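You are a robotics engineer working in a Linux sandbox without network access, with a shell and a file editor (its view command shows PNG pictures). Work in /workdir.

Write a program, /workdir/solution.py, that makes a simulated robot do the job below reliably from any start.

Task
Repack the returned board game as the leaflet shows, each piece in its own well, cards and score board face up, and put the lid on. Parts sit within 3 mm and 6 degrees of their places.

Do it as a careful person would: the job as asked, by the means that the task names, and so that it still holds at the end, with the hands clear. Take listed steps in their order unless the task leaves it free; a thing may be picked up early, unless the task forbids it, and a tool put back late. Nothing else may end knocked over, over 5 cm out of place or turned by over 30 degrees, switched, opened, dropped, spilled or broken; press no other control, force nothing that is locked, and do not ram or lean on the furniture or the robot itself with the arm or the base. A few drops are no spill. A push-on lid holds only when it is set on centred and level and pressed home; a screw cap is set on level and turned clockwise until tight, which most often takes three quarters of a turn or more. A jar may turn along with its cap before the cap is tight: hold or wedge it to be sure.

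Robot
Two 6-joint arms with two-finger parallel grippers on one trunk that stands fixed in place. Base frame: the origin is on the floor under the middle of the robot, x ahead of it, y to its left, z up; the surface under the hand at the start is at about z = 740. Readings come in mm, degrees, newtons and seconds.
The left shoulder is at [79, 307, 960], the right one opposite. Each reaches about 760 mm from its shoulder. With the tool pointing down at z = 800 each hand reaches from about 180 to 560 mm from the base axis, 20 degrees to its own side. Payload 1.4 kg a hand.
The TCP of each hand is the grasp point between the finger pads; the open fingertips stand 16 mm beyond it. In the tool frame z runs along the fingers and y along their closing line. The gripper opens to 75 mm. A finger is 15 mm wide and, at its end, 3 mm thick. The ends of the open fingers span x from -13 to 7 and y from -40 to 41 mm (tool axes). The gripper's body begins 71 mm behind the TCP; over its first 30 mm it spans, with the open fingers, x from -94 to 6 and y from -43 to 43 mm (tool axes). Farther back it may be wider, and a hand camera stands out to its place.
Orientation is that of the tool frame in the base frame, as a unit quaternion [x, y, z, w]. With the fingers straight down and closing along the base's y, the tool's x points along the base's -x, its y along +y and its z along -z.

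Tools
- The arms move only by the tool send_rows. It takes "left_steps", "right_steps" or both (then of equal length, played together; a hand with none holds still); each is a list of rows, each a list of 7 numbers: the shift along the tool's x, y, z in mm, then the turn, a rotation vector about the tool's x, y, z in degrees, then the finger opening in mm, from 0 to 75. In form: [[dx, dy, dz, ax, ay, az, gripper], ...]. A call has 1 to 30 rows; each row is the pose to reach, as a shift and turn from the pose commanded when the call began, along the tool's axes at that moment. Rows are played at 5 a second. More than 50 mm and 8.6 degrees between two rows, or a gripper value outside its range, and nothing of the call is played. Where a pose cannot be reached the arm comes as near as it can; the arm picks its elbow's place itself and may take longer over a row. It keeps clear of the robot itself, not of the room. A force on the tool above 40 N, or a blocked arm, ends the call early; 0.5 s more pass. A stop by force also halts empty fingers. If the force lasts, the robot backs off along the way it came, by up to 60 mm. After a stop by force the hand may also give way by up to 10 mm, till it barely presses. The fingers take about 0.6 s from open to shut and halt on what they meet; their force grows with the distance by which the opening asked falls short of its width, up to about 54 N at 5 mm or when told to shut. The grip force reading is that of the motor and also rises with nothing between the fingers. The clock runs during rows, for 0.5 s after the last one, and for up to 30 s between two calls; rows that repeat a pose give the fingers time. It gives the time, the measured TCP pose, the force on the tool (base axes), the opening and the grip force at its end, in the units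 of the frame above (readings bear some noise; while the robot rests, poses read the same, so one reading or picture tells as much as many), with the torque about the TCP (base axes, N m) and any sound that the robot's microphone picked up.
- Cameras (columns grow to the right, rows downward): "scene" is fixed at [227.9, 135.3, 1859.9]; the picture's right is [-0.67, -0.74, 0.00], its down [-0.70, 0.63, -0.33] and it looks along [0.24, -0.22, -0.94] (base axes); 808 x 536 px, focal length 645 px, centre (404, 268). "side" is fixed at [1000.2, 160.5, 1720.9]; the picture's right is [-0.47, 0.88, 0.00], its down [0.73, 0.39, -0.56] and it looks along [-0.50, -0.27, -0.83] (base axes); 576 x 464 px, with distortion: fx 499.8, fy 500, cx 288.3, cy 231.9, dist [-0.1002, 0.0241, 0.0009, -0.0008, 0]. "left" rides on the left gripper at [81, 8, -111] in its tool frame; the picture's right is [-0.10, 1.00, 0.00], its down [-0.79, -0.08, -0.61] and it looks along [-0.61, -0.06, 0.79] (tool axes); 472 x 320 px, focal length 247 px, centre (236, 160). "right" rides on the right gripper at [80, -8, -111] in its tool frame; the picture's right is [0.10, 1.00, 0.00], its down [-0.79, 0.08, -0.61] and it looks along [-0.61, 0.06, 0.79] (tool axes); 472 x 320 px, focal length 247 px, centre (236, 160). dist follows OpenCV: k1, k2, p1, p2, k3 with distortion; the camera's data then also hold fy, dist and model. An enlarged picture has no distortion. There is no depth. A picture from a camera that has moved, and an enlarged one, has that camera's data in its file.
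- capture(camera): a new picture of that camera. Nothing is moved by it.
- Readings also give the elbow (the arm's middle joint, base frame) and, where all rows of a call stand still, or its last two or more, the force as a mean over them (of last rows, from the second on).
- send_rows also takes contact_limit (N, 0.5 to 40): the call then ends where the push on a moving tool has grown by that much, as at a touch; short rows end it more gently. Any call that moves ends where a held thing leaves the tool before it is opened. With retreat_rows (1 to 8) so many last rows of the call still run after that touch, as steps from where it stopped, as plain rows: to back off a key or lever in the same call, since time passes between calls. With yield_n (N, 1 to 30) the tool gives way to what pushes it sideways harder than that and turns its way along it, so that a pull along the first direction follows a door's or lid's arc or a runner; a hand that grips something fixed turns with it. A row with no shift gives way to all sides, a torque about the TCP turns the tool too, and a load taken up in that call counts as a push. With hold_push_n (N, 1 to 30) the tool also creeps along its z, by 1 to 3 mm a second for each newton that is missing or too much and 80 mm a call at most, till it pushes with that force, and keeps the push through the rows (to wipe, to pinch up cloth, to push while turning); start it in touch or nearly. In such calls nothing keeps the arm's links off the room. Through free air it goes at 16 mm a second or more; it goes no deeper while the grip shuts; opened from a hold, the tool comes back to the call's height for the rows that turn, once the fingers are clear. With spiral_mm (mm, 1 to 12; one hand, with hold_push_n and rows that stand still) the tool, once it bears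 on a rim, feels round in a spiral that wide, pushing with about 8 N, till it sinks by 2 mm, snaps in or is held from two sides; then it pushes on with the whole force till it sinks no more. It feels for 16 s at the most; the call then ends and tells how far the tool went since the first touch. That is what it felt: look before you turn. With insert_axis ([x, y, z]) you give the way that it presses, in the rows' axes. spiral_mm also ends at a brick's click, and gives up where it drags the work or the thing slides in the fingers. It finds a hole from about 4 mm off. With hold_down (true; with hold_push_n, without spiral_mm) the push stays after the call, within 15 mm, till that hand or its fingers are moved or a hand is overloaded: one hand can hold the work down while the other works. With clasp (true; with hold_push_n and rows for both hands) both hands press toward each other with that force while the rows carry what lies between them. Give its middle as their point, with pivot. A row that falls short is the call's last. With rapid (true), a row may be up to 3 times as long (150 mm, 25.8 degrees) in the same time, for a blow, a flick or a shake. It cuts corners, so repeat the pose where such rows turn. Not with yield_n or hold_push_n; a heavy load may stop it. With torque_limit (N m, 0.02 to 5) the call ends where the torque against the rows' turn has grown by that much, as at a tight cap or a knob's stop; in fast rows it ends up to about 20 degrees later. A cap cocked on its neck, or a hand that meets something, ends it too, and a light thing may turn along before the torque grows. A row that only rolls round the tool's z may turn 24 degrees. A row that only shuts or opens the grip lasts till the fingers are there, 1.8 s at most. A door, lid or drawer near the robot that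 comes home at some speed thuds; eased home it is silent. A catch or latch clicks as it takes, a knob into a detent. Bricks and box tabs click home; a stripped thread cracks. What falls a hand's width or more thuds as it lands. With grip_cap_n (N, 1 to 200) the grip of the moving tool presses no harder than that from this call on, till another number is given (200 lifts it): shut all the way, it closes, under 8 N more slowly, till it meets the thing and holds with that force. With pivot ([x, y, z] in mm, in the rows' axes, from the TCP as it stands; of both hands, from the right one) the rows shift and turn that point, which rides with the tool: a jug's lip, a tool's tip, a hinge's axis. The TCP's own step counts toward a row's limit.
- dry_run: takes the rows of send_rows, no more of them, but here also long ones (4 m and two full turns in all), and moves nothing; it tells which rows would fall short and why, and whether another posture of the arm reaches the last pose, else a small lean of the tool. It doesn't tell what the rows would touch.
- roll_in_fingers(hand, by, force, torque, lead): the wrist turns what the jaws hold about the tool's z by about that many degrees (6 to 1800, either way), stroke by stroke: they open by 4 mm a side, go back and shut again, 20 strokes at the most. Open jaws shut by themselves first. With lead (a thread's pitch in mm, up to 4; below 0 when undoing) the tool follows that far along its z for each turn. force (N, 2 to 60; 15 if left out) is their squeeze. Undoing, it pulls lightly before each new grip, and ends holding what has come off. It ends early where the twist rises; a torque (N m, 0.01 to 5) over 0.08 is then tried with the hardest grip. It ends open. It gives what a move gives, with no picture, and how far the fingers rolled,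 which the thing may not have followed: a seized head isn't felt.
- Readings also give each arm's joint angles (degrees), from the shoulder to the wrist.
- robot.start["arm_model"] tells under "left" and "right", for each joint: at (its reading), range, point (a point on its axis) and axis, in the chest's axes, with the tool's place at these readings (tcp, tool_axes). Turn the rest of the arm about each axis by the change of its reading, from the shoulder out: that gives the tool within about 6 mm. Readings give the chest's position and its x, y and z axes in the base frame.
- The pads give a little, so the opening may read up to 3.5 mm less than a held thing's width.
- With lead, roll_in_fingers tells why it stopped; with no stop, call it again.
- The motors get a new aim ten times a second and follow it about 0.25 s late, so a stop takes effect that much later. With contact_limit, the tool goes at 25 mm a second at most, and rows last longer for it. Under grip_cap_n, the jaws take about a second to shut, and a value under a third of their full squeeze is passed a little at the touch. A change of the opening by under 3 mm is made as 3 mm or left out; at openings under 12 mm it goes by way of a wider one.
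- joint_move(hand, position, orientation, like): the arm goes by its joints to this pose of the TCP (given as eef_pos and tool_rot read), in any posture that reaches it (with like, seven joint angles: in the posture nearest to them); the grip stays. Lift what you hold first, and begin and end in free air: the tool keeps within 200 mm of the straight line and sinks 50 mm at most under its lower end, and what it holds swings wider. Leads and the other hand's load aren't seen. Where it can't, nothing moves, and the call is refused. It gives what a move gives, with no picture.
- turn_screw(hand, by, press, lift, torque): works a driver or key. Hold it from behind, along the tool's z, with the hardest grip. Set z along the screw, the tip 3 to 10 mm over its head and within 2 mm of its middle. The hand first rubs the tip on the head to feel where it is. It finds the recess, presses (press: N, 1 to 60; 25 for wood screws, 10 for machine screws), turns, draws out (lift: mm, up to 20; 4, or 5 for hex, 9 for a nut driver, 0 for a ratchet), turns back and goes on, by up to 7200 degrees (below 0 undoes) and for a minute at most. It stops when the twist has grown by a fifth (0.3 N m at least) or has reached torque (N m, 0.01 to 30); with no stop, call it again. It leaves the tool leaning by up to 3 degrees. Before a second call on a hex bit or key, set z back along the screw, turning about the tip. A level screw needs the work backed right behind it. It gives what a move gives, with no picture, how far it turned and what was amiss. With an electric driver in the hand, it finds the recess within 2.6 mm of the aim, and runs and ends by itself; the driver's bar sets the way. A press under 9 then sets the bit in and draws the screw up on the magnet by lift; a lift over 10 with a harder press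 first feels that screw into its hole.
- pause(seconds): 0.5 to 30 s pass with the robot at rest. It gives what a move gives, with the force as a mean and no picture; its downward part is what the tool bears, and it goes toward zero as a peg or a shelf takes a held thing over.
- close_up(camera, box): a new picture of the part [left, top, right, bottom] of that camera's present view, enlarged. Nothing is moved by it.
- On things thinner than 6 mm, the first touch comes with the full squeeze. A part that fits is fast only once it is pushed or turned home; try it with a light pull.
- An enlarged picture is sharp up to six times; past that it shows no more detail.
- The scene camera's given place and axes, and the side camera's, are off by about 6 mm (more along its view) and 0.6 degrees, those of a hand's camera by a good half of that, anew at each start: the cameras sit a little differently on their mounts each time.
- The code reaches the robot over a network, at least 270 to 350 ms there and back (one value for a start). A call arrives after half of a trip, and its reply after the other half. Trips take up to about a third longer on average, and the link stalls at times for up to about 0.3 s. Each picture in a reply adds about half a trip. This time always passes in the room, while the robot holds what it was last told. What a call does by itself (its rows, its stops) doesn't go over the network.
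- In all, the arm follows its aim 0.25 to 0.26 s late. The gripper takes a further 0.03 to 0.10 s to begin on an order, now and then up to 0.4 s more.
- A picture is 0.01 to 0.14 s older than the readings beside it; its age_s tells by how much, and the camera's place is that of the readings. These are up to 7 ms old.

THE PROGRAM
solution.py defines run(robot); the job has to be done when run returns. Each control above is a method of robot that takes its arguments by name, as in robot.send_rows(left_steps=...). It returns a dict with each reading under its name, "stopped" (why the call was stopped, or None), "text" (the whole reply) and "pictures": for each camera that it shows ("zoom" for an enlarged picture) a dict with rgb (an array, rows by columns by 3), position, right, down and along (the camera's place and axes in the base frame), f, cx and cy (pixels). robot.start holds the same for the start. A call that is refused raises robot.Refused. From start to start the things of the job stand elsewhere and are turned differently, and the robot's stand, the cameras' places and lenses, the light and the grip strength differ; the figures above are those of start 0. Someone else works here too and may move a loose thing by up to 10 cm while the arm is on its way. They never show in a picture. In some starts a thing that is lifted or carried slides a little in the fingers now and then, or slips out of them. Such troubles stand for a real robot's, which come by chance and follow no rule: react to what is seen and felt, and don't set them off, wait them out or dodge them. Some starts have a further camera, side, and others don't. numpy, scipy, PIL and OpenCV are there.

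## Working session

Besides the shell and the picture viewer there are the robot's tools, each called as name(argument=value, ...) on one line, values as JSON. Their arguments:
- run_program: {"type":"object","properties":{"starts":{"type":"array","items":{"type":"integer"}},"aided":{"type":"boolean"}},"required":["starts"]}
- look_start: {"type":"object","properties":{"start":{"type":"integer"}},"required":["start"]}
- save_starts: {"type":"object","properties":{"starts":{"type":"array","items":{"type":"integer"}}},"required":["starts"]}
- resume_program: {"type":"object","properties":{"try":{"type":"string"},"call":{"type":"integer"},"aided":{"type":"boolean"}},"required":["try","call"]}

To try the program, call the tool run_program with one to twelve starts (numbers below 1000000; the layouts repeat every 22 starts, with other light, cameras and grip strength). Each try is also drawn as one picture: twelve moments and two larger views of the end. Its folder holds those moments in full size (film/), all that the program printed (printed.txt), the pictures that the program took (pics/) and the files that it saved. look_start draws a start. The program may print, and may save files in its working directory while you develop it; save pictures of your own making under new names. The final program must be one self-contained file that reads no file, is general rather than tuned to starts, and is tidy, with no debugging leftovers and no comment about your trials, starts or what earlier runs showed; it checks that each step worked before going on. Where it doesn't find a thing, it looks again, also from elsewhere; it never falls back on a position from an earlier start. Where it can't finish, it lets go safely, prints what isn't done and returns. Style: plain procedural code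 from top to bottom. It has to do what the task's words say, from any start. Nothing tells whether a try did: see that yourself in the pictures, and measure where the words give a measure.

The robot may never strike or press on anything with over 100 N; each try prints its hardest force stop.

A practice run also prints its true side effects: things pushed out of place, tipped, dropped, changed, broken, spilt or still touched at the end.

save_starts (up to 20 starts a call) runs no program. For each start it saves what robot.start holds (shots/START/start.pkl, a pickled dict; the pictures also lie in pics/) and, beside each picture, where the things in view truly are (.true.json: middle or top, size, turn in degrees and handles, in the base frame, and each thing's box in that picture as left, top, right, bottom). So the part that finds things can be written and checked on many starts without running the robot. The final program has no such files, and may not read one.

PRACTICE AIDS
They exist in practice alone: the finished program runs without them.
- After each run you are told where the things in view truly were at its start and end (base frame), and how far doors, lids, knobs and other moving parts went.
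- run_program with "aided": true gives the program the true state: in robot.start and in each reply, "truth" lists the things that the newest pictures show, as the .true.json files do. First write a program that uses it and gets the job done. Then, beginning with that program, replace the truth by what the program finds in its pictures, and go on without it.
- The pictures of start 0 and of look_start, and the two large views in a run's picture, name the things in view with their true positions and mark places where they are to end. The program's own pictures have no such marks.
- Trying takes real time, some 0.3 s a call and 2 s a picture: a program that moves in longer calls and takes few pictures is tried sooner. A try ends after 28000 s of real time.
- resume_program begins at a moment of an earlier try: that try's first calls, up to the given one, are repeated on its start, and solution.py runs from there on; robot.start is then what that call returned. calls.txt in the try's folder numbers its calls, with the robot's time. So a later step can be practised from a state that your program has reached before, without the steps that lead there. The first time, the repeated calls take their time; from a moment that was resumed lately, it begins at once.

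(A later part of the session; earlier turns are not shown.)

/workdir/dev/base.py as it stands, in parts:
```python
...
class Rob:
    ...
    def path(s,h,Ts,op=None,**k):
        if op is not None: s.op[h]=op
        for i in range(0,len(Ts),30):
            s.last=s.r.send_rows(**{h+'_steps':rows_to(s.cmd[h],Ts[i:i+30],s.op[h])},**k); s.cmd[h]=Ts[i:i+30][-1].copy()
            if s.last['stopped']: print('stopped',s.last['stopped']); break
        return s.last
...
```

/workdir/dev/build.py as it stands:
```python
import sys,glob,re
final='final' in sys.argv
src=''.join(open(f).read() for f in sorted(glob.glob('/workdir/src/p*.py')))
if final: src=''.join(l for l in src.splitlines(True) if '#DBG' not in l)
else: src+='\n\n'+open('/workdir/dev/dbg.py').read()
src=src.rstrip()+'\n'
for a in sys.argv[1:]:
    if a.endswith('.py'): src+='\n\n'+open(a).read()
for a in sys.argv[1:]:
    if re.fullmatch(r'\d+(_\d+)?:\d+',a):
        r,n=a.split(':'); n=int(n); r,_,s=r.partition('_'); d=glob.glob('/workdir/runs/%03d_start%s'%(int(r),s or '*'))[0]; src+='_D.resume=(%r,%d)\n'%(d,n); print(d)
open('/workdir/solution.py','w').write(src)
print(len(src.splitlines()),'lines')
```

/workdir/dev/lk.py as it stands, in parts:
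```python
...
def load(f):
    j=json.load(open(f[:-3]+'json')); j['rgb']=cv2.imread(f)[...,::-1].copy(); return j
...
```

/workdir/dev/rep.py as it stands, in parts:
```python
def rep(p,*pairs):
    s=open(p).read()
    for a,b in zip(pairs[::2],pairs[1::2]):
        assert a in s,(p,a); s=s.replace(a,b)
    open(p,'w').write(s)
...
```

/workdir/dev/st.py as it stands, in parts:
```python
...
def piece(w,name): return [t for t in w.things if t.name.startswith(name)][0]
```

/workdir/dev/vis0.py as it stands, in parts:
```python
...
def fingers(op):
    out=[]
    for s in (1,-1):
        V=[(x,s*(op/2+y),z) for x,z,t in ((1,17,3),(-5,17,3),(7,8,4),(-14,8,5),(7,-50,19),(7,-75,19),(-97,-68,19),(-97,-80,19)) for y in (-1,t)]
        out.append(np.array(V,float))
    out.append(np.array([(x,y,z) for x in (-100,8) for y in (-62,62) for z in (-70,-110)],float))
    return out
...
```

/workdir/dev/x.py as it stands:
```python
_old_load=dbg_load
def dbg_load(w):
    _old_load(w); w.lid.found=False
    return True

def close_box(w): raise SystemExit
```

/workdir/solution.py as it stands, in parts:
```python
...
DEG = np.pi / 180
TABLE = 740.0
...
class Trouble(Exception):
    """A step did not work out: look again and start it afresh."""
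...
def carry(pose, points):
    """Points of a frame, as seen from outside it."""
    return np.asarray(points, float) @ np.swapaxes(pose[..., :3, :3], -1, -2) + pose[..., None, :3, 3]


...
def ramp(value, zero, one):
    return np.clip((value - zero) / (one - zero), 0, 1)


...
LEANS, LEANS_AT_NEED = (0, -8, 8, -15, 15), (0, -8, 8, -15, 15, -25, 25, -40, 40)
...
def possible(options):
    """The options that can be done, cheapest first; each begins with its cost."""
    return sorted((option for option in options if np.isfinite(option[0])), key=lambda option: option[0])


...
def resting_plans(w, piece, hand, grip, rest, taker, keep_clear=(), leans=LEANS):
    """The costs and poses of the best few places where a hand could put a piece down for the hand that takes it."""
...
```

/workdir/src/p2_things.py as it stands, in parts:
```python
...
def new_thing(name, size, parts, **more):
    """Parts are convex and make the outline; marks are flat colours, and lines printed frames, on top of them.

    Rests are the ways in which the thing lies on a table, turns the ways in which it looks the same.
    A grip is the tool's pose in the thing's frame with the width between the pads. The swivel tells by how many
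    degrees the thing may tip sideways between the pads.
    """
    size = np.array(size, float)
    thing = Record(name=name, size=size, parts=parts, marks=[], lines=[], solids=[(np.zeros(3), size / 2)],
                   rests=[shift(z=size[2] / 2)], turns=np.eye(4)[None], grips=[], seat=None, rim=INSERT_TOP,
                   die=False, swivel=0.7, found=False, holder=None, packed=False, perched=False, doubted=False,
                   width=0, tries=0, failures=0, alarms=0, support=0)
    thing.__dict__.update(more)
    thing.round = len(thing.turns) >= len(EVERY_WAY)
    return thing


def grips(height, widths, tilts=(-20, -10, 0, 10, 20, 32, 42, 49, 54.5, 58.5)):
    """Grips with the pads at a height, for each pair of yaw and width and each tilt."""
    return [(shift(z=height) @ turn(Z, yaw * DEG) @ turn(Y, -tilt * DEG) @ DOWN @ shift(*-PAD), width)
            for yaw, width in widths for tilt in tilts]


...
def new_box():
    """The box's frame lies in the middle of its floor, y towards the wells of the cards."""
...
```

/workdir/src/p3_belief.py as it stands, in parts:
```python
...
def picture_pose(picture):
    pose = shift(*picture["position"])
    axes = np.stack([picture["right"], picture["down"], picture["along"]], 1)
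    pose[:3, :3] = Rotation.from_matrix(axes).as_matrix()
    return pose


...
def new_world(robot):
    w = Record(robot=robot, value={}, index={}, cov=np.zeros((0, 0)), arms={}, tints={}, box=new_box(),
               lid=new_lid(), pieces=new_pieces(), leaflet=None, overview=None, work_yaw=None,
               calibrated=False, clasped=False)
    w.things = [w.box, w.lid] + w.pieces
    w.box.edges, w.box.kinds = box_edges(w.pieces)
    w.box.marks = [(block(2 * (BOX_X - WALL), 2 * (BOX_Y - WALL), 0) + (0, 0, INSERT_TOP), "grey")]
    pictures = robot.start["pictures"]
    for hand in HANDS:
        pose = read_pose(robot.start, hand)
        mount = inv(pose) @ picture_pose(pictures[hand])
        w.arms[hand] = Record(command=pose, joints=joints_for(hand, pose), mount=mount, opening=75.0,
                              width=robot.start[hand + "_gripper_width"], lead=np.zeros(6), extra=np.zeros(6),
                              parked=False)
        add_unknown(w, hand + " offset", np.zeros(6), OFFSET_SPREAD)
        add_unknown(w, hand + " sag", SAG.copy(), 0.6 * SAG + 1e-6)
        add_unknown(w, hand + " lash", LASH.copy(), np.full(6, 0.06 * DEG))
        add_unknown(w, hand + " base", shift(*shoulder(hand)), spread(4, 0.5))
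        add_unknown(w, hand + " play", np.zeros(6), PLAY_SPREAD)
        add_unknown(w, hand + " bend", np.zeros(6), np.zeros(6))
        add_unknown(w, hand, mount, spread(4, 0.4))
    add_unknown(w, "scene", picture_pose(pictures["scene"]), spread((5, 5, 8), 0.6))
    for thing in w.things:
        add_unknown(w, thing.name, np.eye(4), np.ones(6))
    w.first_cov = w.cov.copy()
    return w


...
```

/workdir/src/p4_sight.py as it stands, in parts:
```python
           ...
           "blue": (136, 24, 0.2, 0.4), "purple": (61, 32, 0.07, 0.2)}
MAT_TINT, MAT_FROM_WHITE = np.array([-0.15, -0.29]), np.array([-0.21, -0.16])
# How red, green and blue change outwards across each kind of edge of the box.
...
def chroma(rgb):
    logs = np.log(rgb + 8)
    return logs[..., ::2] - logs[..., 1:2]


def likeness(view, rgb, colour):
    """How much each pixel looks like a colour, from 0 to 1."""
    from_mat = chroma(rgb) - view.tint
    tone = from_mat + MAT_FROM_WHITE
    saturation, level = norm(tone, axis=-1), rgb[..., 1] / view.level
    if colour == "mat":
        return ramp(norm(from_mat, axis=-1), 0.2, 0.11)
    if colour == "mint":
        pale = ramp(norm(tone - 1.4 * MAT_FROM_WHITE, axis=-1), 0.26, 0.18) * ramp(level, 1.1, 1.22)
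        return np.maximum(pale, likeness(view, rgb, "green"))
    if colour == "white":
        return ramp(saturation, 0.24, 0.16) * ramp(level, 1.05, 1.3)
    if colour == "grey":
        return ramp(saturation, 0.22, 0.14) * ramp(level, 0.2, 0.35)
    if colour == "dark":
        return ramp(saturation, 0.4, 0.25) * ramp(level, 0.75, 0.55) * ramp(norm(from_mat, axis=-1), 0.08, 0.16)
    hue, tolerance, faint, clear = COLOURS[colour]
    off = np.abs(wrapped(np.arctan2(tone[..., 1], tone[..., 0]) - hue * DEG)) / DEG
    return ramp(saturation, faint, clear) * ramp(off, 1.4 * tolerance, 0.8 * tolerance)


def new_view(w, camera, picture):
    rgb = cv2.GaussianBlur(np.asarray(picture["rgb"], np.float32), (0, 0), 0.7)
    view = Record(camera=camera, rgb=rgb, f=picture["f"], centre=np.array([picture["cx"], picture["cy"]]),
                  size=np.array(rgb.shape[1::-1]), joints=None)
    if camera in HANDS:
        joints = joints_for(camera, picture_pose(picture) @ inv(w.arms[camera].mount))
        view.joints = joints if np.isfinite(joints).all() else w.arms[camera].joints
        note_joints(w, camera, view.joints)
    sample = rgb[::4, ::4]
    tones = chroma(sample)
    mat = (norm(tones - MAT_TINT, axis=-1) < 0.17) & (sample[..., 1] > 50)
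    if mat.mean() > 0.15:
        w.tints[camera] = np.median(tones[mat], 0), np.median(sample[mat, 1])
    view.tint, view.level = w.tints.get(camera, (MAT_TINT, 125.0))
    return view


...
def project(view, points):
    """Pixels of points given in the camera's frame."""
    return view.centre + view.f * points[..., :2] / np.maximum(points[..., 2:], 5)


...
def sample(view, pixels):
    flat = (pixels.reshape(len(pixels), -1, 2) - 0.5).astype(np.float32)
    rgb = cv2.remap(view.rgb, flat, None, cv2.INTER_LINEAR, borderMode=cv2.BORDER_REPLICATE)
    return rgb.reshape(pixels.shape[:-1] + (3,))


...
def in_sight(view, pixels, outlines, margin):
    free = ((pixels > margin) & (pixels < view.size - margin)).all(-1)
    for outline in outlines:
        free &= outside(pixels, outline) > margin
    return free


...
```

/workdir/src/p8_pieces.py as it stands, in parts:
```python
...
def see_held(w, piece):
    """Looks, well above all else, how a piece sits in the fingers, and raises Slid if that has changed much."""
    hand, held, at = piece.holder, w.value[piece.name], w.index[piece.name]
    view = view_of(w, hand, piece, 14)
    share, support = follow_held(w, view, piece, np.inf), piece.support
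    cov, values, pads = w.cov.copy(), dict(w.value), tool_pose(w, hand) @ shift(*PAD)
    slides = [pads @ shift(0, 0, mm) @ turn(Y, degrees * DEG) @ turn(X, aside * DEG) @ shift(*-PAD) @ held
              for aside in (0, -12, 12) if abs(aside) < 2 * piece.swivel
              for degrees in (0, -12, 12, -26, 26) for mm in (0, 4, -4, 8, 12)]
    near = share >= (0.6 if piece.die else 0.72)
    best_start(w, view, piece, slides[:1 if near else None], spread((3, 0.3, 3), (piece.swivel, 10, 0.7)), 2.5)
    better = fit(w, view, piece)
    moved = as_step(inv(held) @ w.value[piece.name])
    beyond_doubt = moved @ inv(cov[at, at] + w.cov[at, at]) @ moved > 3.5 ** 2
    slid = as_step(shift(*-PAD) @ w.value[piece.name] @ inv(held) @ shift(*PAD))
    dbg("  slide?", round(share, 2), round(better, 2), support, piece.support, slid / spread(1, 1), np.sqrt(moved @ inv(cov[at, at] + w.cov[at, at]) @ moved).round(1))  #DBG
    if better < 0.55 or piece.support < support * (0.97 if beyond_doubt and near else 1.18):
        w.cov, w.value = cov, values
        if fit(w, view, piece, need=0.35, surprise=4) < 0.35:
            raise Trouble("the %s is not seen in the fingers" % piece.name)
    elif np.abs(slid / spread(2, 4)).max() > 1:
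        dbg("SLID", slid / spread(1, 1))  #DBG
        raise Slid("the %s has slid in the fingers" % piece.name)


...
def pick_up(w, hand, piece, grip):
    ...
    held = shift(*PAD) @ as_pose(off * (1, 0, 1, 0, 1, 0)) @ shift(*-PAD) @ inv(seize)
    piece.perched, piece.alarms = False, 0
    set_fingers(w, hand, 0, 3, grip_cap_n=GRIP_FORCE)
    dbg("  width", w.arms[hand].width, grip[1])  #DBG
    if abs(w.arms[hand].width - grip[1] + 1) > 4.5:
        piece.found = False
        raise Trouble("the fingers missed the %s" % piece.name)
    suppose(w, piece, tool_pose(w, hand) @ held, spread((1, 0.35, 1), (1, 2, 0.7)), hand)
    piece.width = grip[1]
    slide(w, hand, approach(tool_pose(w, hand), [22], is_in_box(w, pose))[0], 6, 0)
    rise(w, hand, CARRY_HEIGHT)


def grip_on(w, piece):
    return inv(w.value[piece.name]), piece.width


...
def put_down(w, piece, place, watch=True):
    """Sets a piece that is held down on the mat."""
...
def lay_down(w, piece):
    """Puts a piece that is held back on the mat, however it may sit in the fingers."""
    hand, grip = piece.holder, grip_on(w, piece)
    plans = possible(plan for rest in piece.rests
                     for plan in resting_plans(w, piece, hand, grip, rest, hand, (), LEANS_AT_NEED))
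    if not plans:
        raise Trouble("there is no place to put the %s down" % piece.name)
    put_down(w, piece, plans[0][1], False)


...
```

```bash
cd /workdir && for f in runs/05[89]_*/log.txt runs/062_*/log.txt runs/068_*/log.txt runs/05[0-7]_*/log.txt; do grep -B2 "^SLID \[" $f | grep -v "^--" | awk -v f=$f 'BEGIN{split(f,a,"/")} /fit /{n=$2" "$4" "$5} /slide\?/{s=$0} /^SLID/{print a[2], n, s}'; done | sed 's/slide?//; s/  */ /g; s/_start/_/' | cut -c1-130 | head -90; grep -n "^WAITING" -A3 src/*.py; grep -n "def way_to_rest" -A22 src/p7_plan.py;  grep -n "def swing" -A14 src/p5_motion.py
```

```text
058_110 130 timer f510 0.92 0.95 142 147 [ 3.92 0.13 -1.08 0. 1.76 0.2 ] 3.8
058_112 138 first die 0.25 0.92 23 74 [-2.5 -0.05 -1.77 0.18 -0.36 -0.58] 3.0
058_113 135 timer f496 0.0 0.91 0 145 [ 0.17 -0.01 3.88 -0.07 -2.56 -0.25] 7.6
058_114 155 second die 0.0 1.0 0 86 [-0.29 0.03 3.77 -0.13 13.9 -0.1 ] 15.6
058_114 158 second die 0.97 0.99 84 86 [ 0.46 0.1 -0.86 -0.11 -9.11 0.04] 9.7
058_115 188 green pawn 0.97 0.96 125 122 [ 3.86 -0.02 -0.34 1.06 -0.38 -0.63] 3.6
058_116 134 timer f444 0.87 0.88 79 104 [ 1.13 -0.01 -2.05 0.13 -5.47 -0.13] 5.5
058_116 209 red pawn 0.0 1.0 0 70 [-0.49 -0.48 -0.2 -5.93 1.43 2.78] 368.2
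058_118 210 red pawn 0.86 0.86 112 112 [-3.29 -0.11 1.31 -0.87 -3.68 0.98] 3.8
058_119 163 first die 0.0 1.0 0 90 [ 0.71 0.17 2.76 0.38 15.08 -0.48] 15.6
059_121 234 red pawn 0.0 0.92 0 57 [ 0.88 -0.26 0.51 -6.39 -10.54 -1.78] 64.4
059_121 254 red pawn 0.0 0.7 0 57 [-3.58 0.15 4.27 -1.87 15.33 0.72] 224.6
059_121 257 red pawn 0.34 0.98 25 51 [ 4.2 -0.49 -0.51 -5.88 -25.34 -0.89] 278.4
059_126 65 purple card 0.59 0.95 110 166 [-2.6 -0.03 -1.28 0.12 -0.67 -0.38] 2.9
059_126 138 first die 0.0 1.0 0 68 [-3.81 0.06 -2.13 -0.05 -0.21 0.27] 4.1
059_127 81 purple card 0.0 0.81 0 88 [ 4.82 0.03 -0.51 -0.44 0.9 -0.05] 4.7
059_127 194 green pawn 0.0 1.0 0 61 [-1.09 0.07 -1.57 -0.61 4.42 3.54] 256.4
059_127 269 green pawn 0.0 1.0 0 63 [-1.71 0.02 -0.61 0. 5.06 -0.05] 5.8
059_127 421 score board 0.99 0.99 311 312 [ 4.09 -0.17 1.89 -0.06 0.73 -0.48] 3.6
059_128 157 second die 0.0 1.0 0 105 [-2.31 0. -3.36 -0.08 -0.49 0.46] 3.8
059_128 201 second die 0.57 1.0 40 62 [ -1.27 0.27 3.02 0.26 -16.42 -1.03] 7.5
059_130 140 timer f467 0.87 0.93 103 111 [ 0.89 -0.12 -1.59 -0.06 -4.03 0.07] 4.1
059_131 94 purple card 0.0 0.97 0 197 [ 0.19 -0. 4.43 -0.16 -2.09 -0.12] 7.8
059_131 151 timer f510 0.0 0.91 0 145 [ 1.05 0.11 2.26 0.01 -0.37 0.33] 7.6
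062_132 147 first die 0.73 0.74 62 63 [ 0.91 -0.12 -2.11 0.31 6.38 -0.44] 4.4
062_132 225 blue pawn 0.85 0.96 113 128 [-0.66 -0.05 2.36 0.1 -2.04 -0.08] 3.7
062_133 291 score board 0.0 0.99 0 324 [ 0.89 -0.05 6.32 0.49 -0.94 0.25] 10.5
062_136 157 second die 0.0 1.0 0 86 [-0.7 0.03 3.11 -0.07 11.02 -0.02] 10.9
062_137 75 purple card 0.93 0.93 175 173 [ 0.45 0.04 -4.36 -0.71 0.06 0.48] 3.9
062_137 154 first die 1.0 1.0 87 86 [ 0.13 0.06 -0.53 -0.07 5.87 0.04] 4.0
062_137 220 green pawn 0.99 0.99 90 91 [-3.58 0.02 -0.91 -1.75 -1.03 0.3 ] 3.7
062_139 320 score board 0.0 0.99 0 305 [ 4.76 -0.02 6.32 0.25 -0.32 0.33] 8.0
062_140 217 green pawn 0.0 1.0 0 67 [-1.19 -0.24 1.03 1.44 -5.57 0.22] 5.4
062_141 115 timer f441 0.92 0.93 86 112 [ 0.63 0.04 -1.47 0.04 -4.13 -0.08] 4.0
062_141 126 timer f485 0.0 0.89 0 145 [ 0.77 0.09 3.18 0.03 -1.34 0.16] 6.8
062_141 167 second die 0.3 1.0 35 105 [-2.06 -0. -3.72 0.04 -0.34 0.27] 3.8
062_141 228 red pawn 0.0 0.96 0 108 [-0.99 -0.03 1.32 -1.19 13.13 -0.39] 97.9
068_143 99 purple card 0.0 0.88 0 176 [ 0.21 -0. 2.07 -0.32 -1.5 -0.02] 4.3
068_144 51 orange card 0.0 0.99 0 184 [ 4.81 0.03 -0.1 -0.7 0.71 0.03] 4.7
068_144 137 first die 0.33 0.96 33 65 [-3.6 0.03 -2.39 0.16 -0.51 -0.21] 4.1
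068_144 140 first die 0.59 0.83 41 68 [ 0.37 -0.1 5.97 -0.3 35.14 0.3 ] 24.2
068_144 141 first die 0.44 0.63 36 64 [-2.39 -0.26 2.26 -0.01 46.44 0.01] 12.4
068_148 78 purple card 0.26 0.87 46 167 [ 1.58 0.03 3.67 -0.46 -3.28 0.48] 10.9
068_148 119 timer f459 0.9 0.78 81 91 [ 1.39 -0.1 -3.8 0.44 -8.76 -0.59] 5.2
068_148 130 timer f502 0.0 0.86 0 138 [ 0.71 0. 2.53 0. -1.03 -0.02] 5.7
068_148 171 first die 0.26 0.93 18 89 [ 1.5 -0.44 9.46 -0.1 21.38 -0.14] 12.6
068_148 198 second die 0.0 1.0 0 77 [-0.51 0.05 3.53 -0.2 14.11 -0.11] 12.7
068_148 201 second die 1.0 1.0 77 77 [ 0.95 -0.15 -0.82 -0.15 5.85 -0.31] 3.8
068_148 255 red pawn 1.0 1.0 96 96 [3.07 0.06 2.06 0.71 0.41 0. ] 3.6
068_150 51 orange card 0.0 0.98 0 200 [ 0.74 0.02 3.52 0.02 -2.48 0.03] 7.8
068_150 122 timer f443 0.88 0.93 106 113 [ 0.82 -0.05 -1.48 -0.05 -4.08 0.05] 3.9
068_152 107 tub f803 0.56 0.71 65 82 [-1.18 0.12 2.04 0.08 0.71 0.09] 11.3
068_153 188 second die 0.84 0.88 64 68 [-0.98 0.17 0.96 0.28 7.56 -0.5 ] 3.7
068_153 191 second die 0.0 0.91 0 99 [ 1.43 -0.08 -1.3 -0.32 -7.57 0.52] 4.7
068_153 194 second die 0.89 0.87 68 67 [-1.23 0.15 1.36 0.27 9.16 -0.33] 5.5
068_153 197 second die 0.0 0.88 0 97 [ 1.3 -0.15 -0.92 -0.18 -9.41 0.35] 6.7
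050_24 75 orange cards 0.18 0.77 32 129 [-0.35 0.01 -1. 0.72 11.51 -0.35] 10.4
050_24 116 purple cards 0.0 0.95 0 204 [ 0.17 -0.06 4.67 0.34 -4.51 -0.65] 9.8
050_24 155 timer f419 0.82 0.85 98 103 [ 2.95 0.12 -2.21 -0.08 -5.54 0.11] 4.2
050_30 206 red pawn 0.89 0.94 122 128 [ 0.41 0.01 -0.39 -0.01 -5.74 0.12] 3.5
050_30 249 yellow pawn 0.99 1.0 73 73 [ 0.9 -0.03 -5.9 0.79 -0.11 0.01] 3.8
050_31 157 first die 0.0 1.0 0 94 [ 0.61 -0.03 1.02 0.1 8.15 -0.18] 8.3
050_31 182 second die 0.3 1.0 34 100 [-1.45 0.04 -3.92 0.08 0.12 -0.18] 3.6
050_40 78 purple cards 0.0 0.92 0 183 [ 0.7 0.02 2.52 0.23 -1.81 0.34] 6.3
050_40 154 timer f492 0.77 0.76 134 134 [-0.31 -0.58 3.02 0.25 2.42 0.68] 6.2
054_54 49 orange cards 0.56 1.0 44 77 [-1.69 0.14 1.05 0.27 6.1 0.17] 3.3
054_54 110 timer f437 0.67 0.64 61 76 [ 2.82 -0.13 -3.5 0.01 -4.98 -0.02] 4.6
054_54 155 second die 1.0 1.0 89 89 [-0.41 0.01 0.22 0.15 5.24 -0.13] 3.9
054_60 119 timer f423 0.0 0.91 0 109 [ 0.44 -0.05 2.19 -0.05 -5.52 0.06] 6.7
054_60 204 green pawn 0.85 0.91 115 122 [-3.2 0. 1.46 -0.65 -5.58 0.7 ] 4.2
054_61 76 orange cards 0.0 0.99 0 196 [ 0.63 -0. 3.35 0.14 -2.81 0.18] 6.0
054_61 175 second die 0.0 0.99 0 94 [ 0.31 0. 2.63 -0.08 -2.91 -0.17] 3.7
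054_61 328 score board 0.0 0.99 0 303 [ 2.04 -0.06 1.82 -0.18 -0.79 -0.08] 5.2
054_65 208 second die 0.84 0.9 68 71 [ 1.67 0.08 -0.8 0.36 -12.22 -0.09] 7.5
054_65 211 second die 0.0 1.0 0 109 [-1.31 -0.11 1.2 -0.2 13.29 0.13] 9.3
054_65 214 second die 0.0 0.94 0 106 [-0.42 -0.04 3.19 0.06 -4.16 -0.07] 5.7
054_65 237 green pawn 0.0 0.97 0 70 [-1.01 -0.1 1.35 -4.24 -0.84 3.53] 389.5
057_26 167 second die 0.0 1.0 0 71 [-0.92 0.04 3.41 -0.24 12.85 -0.04] 13.4
057_26 292 score board 0.0 1.0 0 319 [ 2.32 -0.01 7.34 0.25 -1.21 0.22] 11.0
057_27 134 timer f455 0.97 0.92 88 110 [ 0.84 -0.19 -1.52 -0.29 -4.2 0.25] 4.4
057_34 129 first die 0.6 0.7 53 62 [ 0.76 -0.13 -2.63 0.16 9.29 -0. ] 6.5
057_34 132 first die 0.0 1.0 0 104 [-0.11 0.09 0.96 0.02 -8.16 -0.1 ] 6.1
057_34 181 green pawn 0.92 0.96 122 128 [ 4. 0.09 -1.24 0.42 0.2 -0.36] 3.7
057_41 60 orange cards 0.0 0.83 0 76 [ 2.04 0.15 1.84 0.04 -0.89 -0.1 ] 8.6
057_41 127 timer f472 0.96 0.93 87 111 [ 0.85 0.08 -1.67 -0.03 -5.28 0.01] 5.1
057_72 258 yellow pawn 0.0 0.93 0 123 [-4.43 -0.14 1.91 5.6 -4.39 3.66] 421.1
057_72 261 yellow pawn 0.87 0.98 115 128 [ 1.33 0.17 -3.4 -0.21 1.9 0.24] 4.6
src/p1_arm.py:11:WAITING = np.array([-25, 15, 108, 57, 90, 0]) * DEG
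src/p1_arm.py-12-LINK_MASSES = ((1, (0, 0, 132), 1.24), (2, (120, 0, 55), 0.85), (3, (0, 0, -50), 0.46),
src/p1_arm.py-13-               (4, (0, 0, -20), 0.35), (5, (-5, 0, -70), 0.65))
src/p1_arm.py-14-
67:def way_to_rest(w, hand, piece, place, grip, leans=LEANS, slack=0.0):
68-    """The cost of putting a piece down at a place with a grip, its pose there, and the tool's."""
69-    best = (np.inf, place, None)
70-    for lean in leans:
71-        if abs(lean) / 4 < best[0]:
72-            leaning = grip[0] @ shift(*PAD) @ turn(Y, lean * DEG) @ shift(*-PAD)
73-            cost, pose = way_to_thing(w, hand, piece, place, (leaning, grip[1]), slack=slack)
74-            lift = TABLE - extent(piece, pose @ leaning @ inv(grip[0]))[0][2]
75-            best = cheapest(best, (cost + abs(lean) / 4, pose, raised(pose @ leaning, lift)))
76-    return best
77-
78-
79-def way_to_seat(w, hand, piece, grip, box, slack=0.0):
80-    """The cost of putting a piece into a box with a grip, and the pose in the box at which to let it go."""
81-    seats, opening = piece.seat @ piece.turns, grip[1] + OPEN_TO_RELEASE
82-    balls, depth = hand_points(opening), piece.rim - extent(piece, piece.seat)[0][2]
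83-    # The fingertips stay above the insert, the nearer to it the shallower the well is.
84-    lowest = (carry(seats @ grip[0], balls[:, :3])[..., 2] - balls[:, 3]).min(1)
85-    drops = np.maximum(0, INSERT_TOP + np.clip(depth / 8, 1.2, 2) - lowest)
86-    seats[:, 2, 3] += drops
87-    tools = box @ seats @ grip[0]
88-    upright = -tools[:, 2, 2]
89-    fits = (upright > np.cos((26 + 4 * slack) * DEG)) & (depth - drops > 4 - slack / 1.25)
135:def swing(w, hand, joints, hold=2):
136-    """Goes to joint angles through free air."""
137-    balls, solids = carried_balls(w, hand), obstacles(w)
138-    ways = []
139-    for back in np.array([0, 4, 8, 14, 22, 32]) * DEG:
140-        way, poses = joint_way(hand, commanded_joints(w, hand), joints, back)
141-        poses = np.array([w.arms[hand].command] + list(poses))
142-        spare = min(gap.min() - min(30, gap[0] - 3, gap[-1] - 3)
143-                    for gap in (clearance(poses, balls, solids), stand_gap(hand, poses)))
144-        ways.append((spare - 20 * back, way))
145-        if spare >= 0:
146-            break
147-    else:
148-        way = max(ways, key=lambda pair: pair[0])[1]
149-    play(w, {hand: way + way[-1:] * hold})
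```

```bash
cd /workdir && cat > dev/e.py <<'E'
from rep import *
rep('src/p4_sight.py',
'MAT_TINT, MAT_FROM_WHITE = np.array([-0.15, -0.29]), np.array([-0.21, -0.16])','MAT_FROM_WHITE = np.array([-0.21, -0.16])',
'''        return ramp(norm(from_mat, axis=-1), 0.2, 0.11)
''','''        # Shade may make it yellower.
        return ramp(np.hypot(from_mat[..., 0], np.maximum(from_mat[..., 1], 0.55 * from_mat[..., 1])), 0.2, 0.11)
''',
'''    sample = rgb[::4, ::4]
    tones = chroma(sample)
    mat = (norm(tones - MAT_TINT, axis=-1) < 0.17) & (sample[..., 1] > 50)
    if mat.mean() > 0.15:
        w.tints[camera] = np.median(tones[mat], 0), np.median(sample[mat, 1])
    view.tint, view.level = w.tints.get(camera, (MAT_TINT, 125.0))
    return view
''','''    if camera not in w.casts:
        w.casts[camera] = usual_tint(w.robot.start["pictures"][camera])
    view.tint, view.level, spots = w.casts[camera], 125.0, rgb[::4, ::4]
    mat = spots[(likeness(view, spots, "mat") > 0.33) & (spots[..., 1] > 50)]
    if mat.size > 0.15 * spots.size:
        w.tints[camera] = np.median(chroma(mat), 0), np.median(mat[:, 1])
    view.tint, view.level = w.tints.get(camera, (view.tint, view.level))
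    return view
''',
'''def new_view(w, camera, picture):
    rgb = cv2.GaussianBlur(np.asarray(picture["rgb"], np.float32), (0, 0), 0.7)
    view = Record(camera=camera, rgb=rgb, f=picture["f"], centre=np.array([picture["cx"], picture["cy"]]),
                  size=np.array(rgb.shape[1::-1]), joints=None)
''','''def plain_view(picture):
    rgb = cv2.GaussianBlur(np.asarray(picture["rgb"], np.float32), (0, 0), 0.7)
    return Record(rgb=rgb, f=picture["f"], centre=np.array([picture["cx"], picture["cy"]]),
                  size=np.array(rgb.shape[1::-1]), joints=None)


def usual_tint(picture):
    """The commonest tint on the table: that of the mat, with the camera's own cast."""
    view, grid = plain_view(picture), np.meshgrid(np.arange(250, 700, 8), np.arange(-500, 500, 8), [TABLE])
    pixels = project(view, carry(inv(picture_pose(picture)), np.stack(grid, -1).reshape(-1, 3)))
    rgb = sample(view, pixels[None])[0]
    tones = chroma(rgb[in_sight(view, pixels, [], 1) & (rgb[:, 1] > 50)])
    alike = norm(tones[::20, None] - tones, axis=2) < 0.08
    return np.median(tones[alike[alike.sum(1).argmax()]], 0)


def new_view(w, camera, picture):
    """A picture with the tint and the brightness of the mat in it, against which all colours are judged."""
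    view = plain_view(picture)
    view.camera = camera
''',
'view.tint, view.level, spots = w.casts[camera], 125.0, rgb[::4, ::4]','view.tint, view.level, spots = w.casts[camera], 125.0, view.rgb[::4, ::4]')
rep('src/p3_belief.py','arms={}, tints={}, box=new_box(),','arms={}, casts={}, tints={}, box=new_box(),')
rep('src/p8_pieces.py',
'''    if better < 0.55 or piece.support < support''','''    # The wider the swing, the better it has to fit, since an edge behind the piece may pass for one of its own.
    need = 0.55 + 0.35 * ramp(norm(slid[3:]) / DEG, 15, 30)
    if better < need or piece.support < support''',
'''    piece.width = grip[1]
''','''    piece.taken, piece.width = inv(seize), grip[1]
''',
'''    """Puts a piece that is held back on the mat, however it may sit in the fingers."""
    hand, grip = piece.holder, grip_on(w, piece)
    plans = possible(plan for rest in piece.rests
                     for plan in resting_plans(w, piece, hand, grip, rest, hand, (), LEANS_AT_NEED))
    if not plans:
        raise Trouble("there is no place to put the %s down" % piece.name)
    put_down(w, piece, plans[0][1], False)
''','''    """Puts a piece that is held back on the mat as it seems to sit in the fingers, or else as it was taken."""
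    hand = piece.holder
    for held in (w.value[piece.name], piece.taken):
        w.value[piece.name] = held
        plans = possible(plan for rest in piece.rests
                         for plan in resting_plans(w, piece, hand, grip_on(w, piece), rest, hand, (), LEANS_AT_NEED))
        if plans:
            return put_down(w, piece, plans[0][1], False)
    raise Trouble("there is no place to put the %s down" % piece.name)
''')
rep('src/p2_things.py','width=0, tries=0,','taken=None, width=0, tries=0,')
E
python dev/e.py; cat dev/dbg.py | sed -n 1,200p | grep -n "def dbg_load" -A25; python dev/build.py; cat > dev/t7.py <<'E'
import sys,glob,json,pickle; sys.path[:0]=['/workdir']
from solution import *
seen,rows=pickle.load(open('/workdir/dev/tints.pkl','rb'))
e=[]
for r in rows:
    f=f'{seen[r[0]]}/pics/000_{r[1]}.png'; j=json.load(open(f[:-3]+'json')); j['rgb']=cv2.imread(f)[...,::-1].copy()
    e.append((norm(usual_tint(j)-r[2:4]),r[:2]))
print(sorted(e)[-5:])
E
python dev/t7.py
```

```text
54:def dbg_load(w):
55-    if not _D.resume: return True
56-    d,th=_pickle.load(open('%s/state/%04d.pkl'%_D.resume,'rb')); w.__dict__.update(d)
57-    for t,x in zip(w.things,th): t.__dict__.update(x)
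58-    for h in HANDS:
59-        if h+' bend' not in w.value: add_unknown(w,h+' bend',np.zeros(6),np.zeros(6))
60-    return False
2665 lines
[(np.float32(0.005148773), (143, 'left')), (np.float32(0.0054865256), (111, 'right')), (np.float32(0.006032428), (60, 'left')), (np.float32(0.006456699), (60, 'right')), (np.float32(0.0069173), (145, 'right'))]
```

```bash
cd /workdir && grep -n "NEAR\|TROUBLE\|die (array" runs/068_start145/log.txt | sed -n 8,40p | cut -c1-150; cat dev/stop.py; echo "_STOP='second die'" > dev/x.py; python dev/build.py dev/stop.py dev/x.py 68_144:245 && sed -i 's/0.55 + 0.35 \* ramp(norm(slid/0.55 + 0.0 * ramp(norm(slid/' solution.py
```

```text
92:NEAR first die 0.36 0.6 [ 378.22 -328.99  771.  ] [-0.15 -0.27  0.95] t=272/176
102:NEAR second die 0.35 0.12 [351.88 -65.42 770.32] [ 0.15 -0.27  0.95] t=283/184
106:NEAR second die 0.43 0.72 [397.15  24.59 770.53] [ 0.1  -0.58  0.81] t=295/190
117:NEAR second die 0.33 0.0 [558.35 -89.3  768.23] [0. 0. 1.] t=307/199
118:NEAR second die 0.4 0.31 [ 551.29 -307.2   768.65] [ 0.45 -0.38  0.81] t=314/205
119:NEAR second die 0.46 0.54 [ 549.21 -305.99  774.41] [0.45 0.38 0.81] t=320/211
120:NEAR second die 0.44 0.29 [ 555.66 -304.52  771.61] [0.15 0.27 0.95] t=328/216
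121:NEAR second die 0.31 0.52 [ 333.21 -237.22  769.86] [-0.29  0.51  0.81] t=344/224
122:NEAR second die 0.39 0.59 [ 382.06 -308.76  771.64] [0. 0. 1.] t=352/229
145:TROUBLE not found: first die, second die t=362/233
146:NEAR first die 0.35 0.5 [ 398.51 -351.19  769.8 ] [0.1  0.58 0.81] t=376/240
147:NEAR second die 0.31 0.59 [ 374.72 -321.84  769.45] [-0.31  0.    0.95] t=410/255
172:NEAR second die 0.35 0.39 [350.6  -70.33 770.39] [0.31 0.   0.95] t=490/298
177:NEAR second die 0.35 0.45 [375.66 -19.42 772.2 ] [ 0.15 -0.27  0.95] t=498/303
182:NEAR second die 0.36 0.14 [350.33 -66.39 770.37] [0. 0. 1.] t=518/312
183:NEAR second die 0.4 0.31 [ 551.7  -309.46  769.31] [-0.55  0.2   0.81] t=528/316
184:NEAR second die 0.46 0.34 [ 549.09 -302.52  772.32] [-0.15 -0.27  0.95] t=534/319
185:NEAR second die 0.47 0.41 [ 548.05 -299.18  772.11] [-0.55  0.2   0.81] t=542/323
194:    first die (array([683.22, -60.96, 748.98]), np.float64(56.3), np.float64(1.0)) 
203:TROUBLE not found: second die t=566/331
204:NEAR second die 0.38 0.79 [ 556.29 -380.8   770.99] [-0.55  0.2   0.81] t=579/337
210:NEAR second die 0.37 0.29 [ 547.85 -299.61  775.  ] [ 0.15 -0.27  0.95] t=591/342
211:NEAR second die 0.44 0.37 [ 557.44 -303.15  771.04] [-0.15 -0.27  0.95] t=599/346
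228:NEAR second die 0.42 0.56 [392.75  23.81 771.59] [-0.15 -0.27  0.95] t=675/381
239:NEAR second die 0.37 0.34 [561.84  80.39 775.95] [-0.55  0.2   0.81] t=694/391
244:NEAR second die 0.36 0.14 [350.21 -65.11 770.34] [-0.15 -0.27  0.95] t=714/401
245:NEAR second die 0.4 0.37 [ 552.22 -308.7   769.83] [0.31 0.   0.95] t=723/406
246:NEAR second die 0.36 0.25 [ 546.44 -305.17  772.35] [ 0.1  -0.58  0.81] t=729/409
247:NEAR second die 0.46 0.3 [ 551.35 -303.99  770.18] [0.1  0.58 0.81] t=736/414
248:NEAR second die 0.31 0.55 [ 333.96 -237.21  769.86] [-0.55  0.2   0.81] t=752/420
254:NEAR second die 0.35 0.62 [ 380.84 -330.43  770.42] [-0.55 -0.2   0.81] t=765/428
268:    first die (array([683.29, -61.91, 748.98]), np.float64(56.2), np.float64(1.0)) 
277:TROUBLE not found: second die t=772/430
_old_pack=pack
def pack(w,piece):
    if piece.name==_STOP: raise SystemExit
    return _old_pack(w,piece)
/workdir/runs/068_start144
2675 lines
```

resume_program(try="068_start144", call=245)

```text
start 144: the program ran to its end; ended at 478 s after 35 calls; force stops 0; side effects: none; picture: runs/069_start144/film.png
truly, at the start (base frame, mm): blue game box middle [384.0, -11.0, 764.0], turned 166.0 degrees; game pawn middle [658.0, 312.0, 756.0], turned -109.0 degrees; game pawn middle [647.0, 402.0, 756.0], turned 10.0 degrees; game pawn middle [334.0, 135.0, 756.0], turned -88.0 degrees; game pawn middle [682.0, 173.0, 756.0], turned -10.0 degrees; game die middle [594.0, -136.0, 749.0], turned -51.0 degrees; game die middle [643.0, -12.0, 749.0], turned 161.0 degrees; sand timer middle [458.0, 416.0, 775.0], turned 70.0 degrees; token tub middle [486.0, 240.0, 753.0], turned 27.0 degrees; card pack middle [568.0, 125.0, 749.0], turned 174.0 degrees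; card pack middle [456.0, 333.0, 749.0], turned 114.0 degrees; score board middle [408.0, -259.0, 746.0], turned -114.0 degrees; picture lid middle [586.0, -282.0, 756.0], turned 87.0 degrees
truly, at the end (base frame, mm): blue game box middle [312.0, -41.0, 764.0], turned 91.0 degrees; game pawn middle [658.0, 312.0, 756.0], turned -109.0 degrees; game pawn middle [647.0, 402.0, 756.0], turned 10.0 degrees; game pawn middle [334.0, 135.0, 756.0], turned -88.0 degrees; game pawn middle [682.0, 173.0, 756.0], turned -10.0 degrees; game die middle [360.0, 5.0, 762.0], turned -89.0 degrees; game die middle [643.0, -12.0, 749.0], turned 161.0 degrees; sand timer middle [329.0, 22.0, 761.0], turned -179.0 degrees; token tub middle [277.0, 38.0, 759.0], turned -152.0 degrees; card pack middle [280.0, -105.0, 763.0], turned 91.0 degrees; card pack middle [280.0, -28.0, 763.0], turned 91.0 degrees; score board middle [408.0, -259.0, 746.0], turned -114.0 degrees; picture lid middle [586.0, -282.0, 756.0], turned 87.0 degrees
```

```bash
cd /workdir && cat > dev/x.py <<'E'
_STOP='second die'
_ld=lay_down
def lay_down(w,piece):
    if piece.taken is None: piece.taken=inv(grips(6,[(0,18)],(20,))[0][0])
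    return _ld(w,piece)
E
python dev/build.py dev/stop.py dev/x.py 68_144:272
```

```text
/workdir/runs/068_start144
2679 lines
```

resume_program(try="068_start144", call=272)

```text
start 144: the program ran to its end; ended at 549 s after 57 calls; force stops 0; side effects: none; picture: runs/070_start144/film.png
truly, at the start (base frame, mm): blue game box middle [384.0, -11.0, 764.0], turned 166.0 degrees; game pawn middle [658.0, 312.0, 756.0], turned -109.0 degrees; game pawn middle [647.0, 402.0, 756.0], turned 10.0 degrees; game pawn middle [334.0, 135.0, 756.0], turned -88.0 degrees; game pawn middle [682.0, 173.0, 756.0], turned -10.0 degrees; game die middle [594.0, -136.0, 749.0], turned -51.0 degrees; game die middle [643.0, -12.0, 749.0], turned 161.0 degrees; sand timer middle [458.0, 416.0, 775.0], turned 70.0 degrees; token tub middle [486.0, 240.0, 753.0], turned 27.0 degrees; card pack middle [568.0, 125.0, 749.0], turned 174.0 degrees; card pack middle [456.0, 333.0, 749.0], turned 114.0 degrees; score board middle [408.0, -259.0, 746.0], turned -114.0 degrees; picture lid middle [586.0, -282.0, 756.0], turned 87.0 degrees
truly, at the end (base frame, mm): blue game box middle [312.0, -42.0, 764.0], turned 91.0 degrees; game pawn middle [658.0, 312.0, 756.0], turned -109.0 degrees; game pawn middle [647.0, 402.0, 756.0], turned 10.0 degrees; game pawn middle [334.0, 135.0, 756.0], turned -88.0 degrees; game pawn middle [682.0, 173.0, 756.0], turned -10.0 degrees; game die middle [361.0, 6.0, 762.0], turned -90.0 degrees; game die middle [643.0, -12.0, 749.0], turned 161.0 degrees; sand timer middle [329.0, 21.0, 761.0], turned -179.0 degrees; token tub middle [277.0, 37.0, 759.0], turned -152.0 degrees; card pack middle [280.0, -105.0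, 763.0], turned 91.0 degrees; card pack middle [280.0, -29.0, 763.0], turned 91.0 degrees; score board middle [408.0, -259.0, 746.0], turned -114.0 degrees; picture lid middle [586.0, -282.0, 756.0], turned 87.0 degrees
```

```bash
cd /workdir && cut -c1-170 runs/070_start144/log.txt | head -50; python dev/build.py
```

```text
== state 272
  touch 9.018482949452505 9.355267843831143 [-3.4  1.1  9.7]
  play right t=481 err [ 0.22 -0.05  4.3 ] F [-1.2, 1.0, 20.9] 
  touch 3.5 0.9005512837087508 [-1.2  1.  20.9]
  fit 1 right first die f754 n155 share 0.98 step [-0.26 -1.77 -0.29] [-0.04  0.    0.67] chi 0.8 
== state 280
PACK first die 1.0 right 20.0 t=486/28
  again first die [0.79, 0.76] [0.96, 0.96, 0.96]
  fit 2 right first die f875 n162 share 0.96 step [0.1  0.81 0.06] [ 0.03  0.13 -0.19] chi 0.6 
  fit 3 right first die f1236 n151 share 1.00 step [-0.76 -1.22  1.01] [-0.11 -0.06 -0.13] chi 2.0 
  fit 4 right first die f1169 n227 share 1.00 step [0.   0.13 0.3 ] [-0.02 -0.01  0.02] chi 0.4 
  grip error [-1.27  0.23 -0.02 -0.36 -1.15  0.84]
  width 17.3 18
  fit 5 right first die f911 n85 share 0.78 step [ 0.05  1.02 -0.6 ] [ 3.1  -0.18 -0.11] chi 0.6 
  slide? 0.76 0.78 65 66 [ 0.85  0.05  0.28 -0.22  3.09  0.17] 1.5
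  fit 6 right first die f911 n85 share 0.76 step [ 0.08  0.72 -0.84] [ 1.76 -0.4   0.  ] chi 1.3 
  fit 7 right first die f909 n85 share 0.92 step [-2.03 -0.07  1.49] [-0.11  2.99  0.07] chi 0.9 
  slide? 0.92 0.92 79 78 [ 1.03 -0.07 -2.02  0.09  2.98 -0.11] 1.8
  fit 8 right first die f909 n86 share 0.92 step [-0.63 -0.01  0.44] [0.   1.19 0.11] chi 1.0 
  fit 9 right box f247 n302 share 0.97 step [-0.81 -0.21 -0.65] [ 0.09 -0.02 -0.15] chi 1.3 
  fit 10 right box f247 n271 share 0.96 step [-0.05  0.09 -0.15] [-0.01 -0.17 -0.01] chi 0.9 
  fit 11 right first die f696 n85 share 0.91 step [-0.14  0.23  0.4 ] [-0.05 -0.66  0.19] chi 1.8 
  fit 12 right box f696 n98 share 0.90 step [-0.98  0.57  0.38] [0.06 0.06 0.14] chi 2.0 
  look [-0.14  0.31 -0.68] [-1.4   0.03  2.62] [-2.1 -2.   2. ]
  fit 13 right first die f695 n85 share 0.96 step [ 0.1  -0.08 -0.12] [-0.03 -2.12  0.03] chi 1.7 
  fit 14 right box f695 n102 share 0.86 step [-0.74  0.06  0.03] [-0.04  0.08  0.1 ] chi 1.3 
  look [-0.17 -1.85 -0.71] [-0.49 -0.66  2.62] [-2.4 -3.6  3. ]
  fit 15 right first die f694 n36 share 0.33 step [ 0.03 -0.29 -0.26] [0.13 0.03 0.17] chi 2.1 REJECT
  fit 16 right first die f694 n41 share 0.37 step [-1.14 -0.15  0.35] [0.58 2.03 0.01] chi 1.3 REJECT
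SLID? lost
  fit 17 right first die f903 n84 share 0.90 step [-1.45 -0.15  0.85] [ 0.07  4.28 -0.11] chi 0.8 
  slide? 0.92 0.9 78 76 [ 0.66 -0.16 -1.14 -0.02  4.28  0.06] 1.3
  fit 18 right first die f903 n85 share 0.92 step [-0.9  -0.12  0.43] [ 0.13  3.65 -0.08] chi 1.2 
  fit 19 right first die f901 n84 share 0.98 step [-0.87 -0.04  0.63] [-0.02  1.3   0.04] chi 0.4 
  slide? 0.98 0.98 82 82 [ 0.47 -0.05 -0.84  0.01  1.3  -0.06] 0.8
  fit 20 right first die f901 n84 share 0.98 step [-0.34 -0.02  0.24] [-0.03  0.68  0.01] chi 0.5 
  fit 21 right box f247 n302 share 0.99 step [-0.1   0.38  0.12] [-0.02 -0.09  0.13] chi 1.0 
  fit 22 right box f247 n272 share 0.97 step [0.22 0.41 0.06] [ 0.02 -0.09 -0.04] chi 0.7 
  fit 23 right first die f690 n85 share 0.99 step [0.03 0.18 0.18] [ 0.   -1.46 -0.5 ] chi 2.2 
  fit 24 right box f690 n97 share 0.91 step [-0.27  0.11  0.12] [0.06 0.07 0.  ] chi 0.8 
  look [-0.56  0.39 -1.06] [-1.68  1.31  1.36] [0.4 1.2 0. ]
  fit 25 right first die f688 n85 share 0.94 step [ 0.09  0.03 -0.06] [-0.   -1.06 -0.22] chi 1.0 
  fit 26 right box f688 n99 share 0.89 step [0.14 0.59 0.48] [ 0.1  -0.03  0.02] chi 1.0 
  look [-0.63 -0.65 -1.29] [-1.23  0.75  2.17] [ 4.3  4.8 -2.8]
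  fit 27 right first die f688 n84 share 0.86 step [ 0.01 -0.02 -0.06] [ 0.04 -1.01 -0.36] chi 1.2 
  fit 28 right box f688 n100 share 0.90 step [-0.48  0.39 -0.01] [0.02 0.04 0.08] chi 1.2 
  look [-0.66 -1.69 -1.69] [-0.25 -0.15  2.59] [-4.5 -5.3  1.3]
  fit 29 right first die f687 n38 share 0.89 step [ 0.25 -0.45 -0.06] [-0.3  -0.53  0.32] chi 3.3 
  fit 30 right box f687 n88 share 0.91 step [-0.17 -0.41  0.27] [0.02 0.03 0.1 ] chi 0.9 
  look [-1.12 -2.01 -1.49] [ 0.7  -1.01 -5.14] [-5.7 -5.2  3.8]
2665 lines
```

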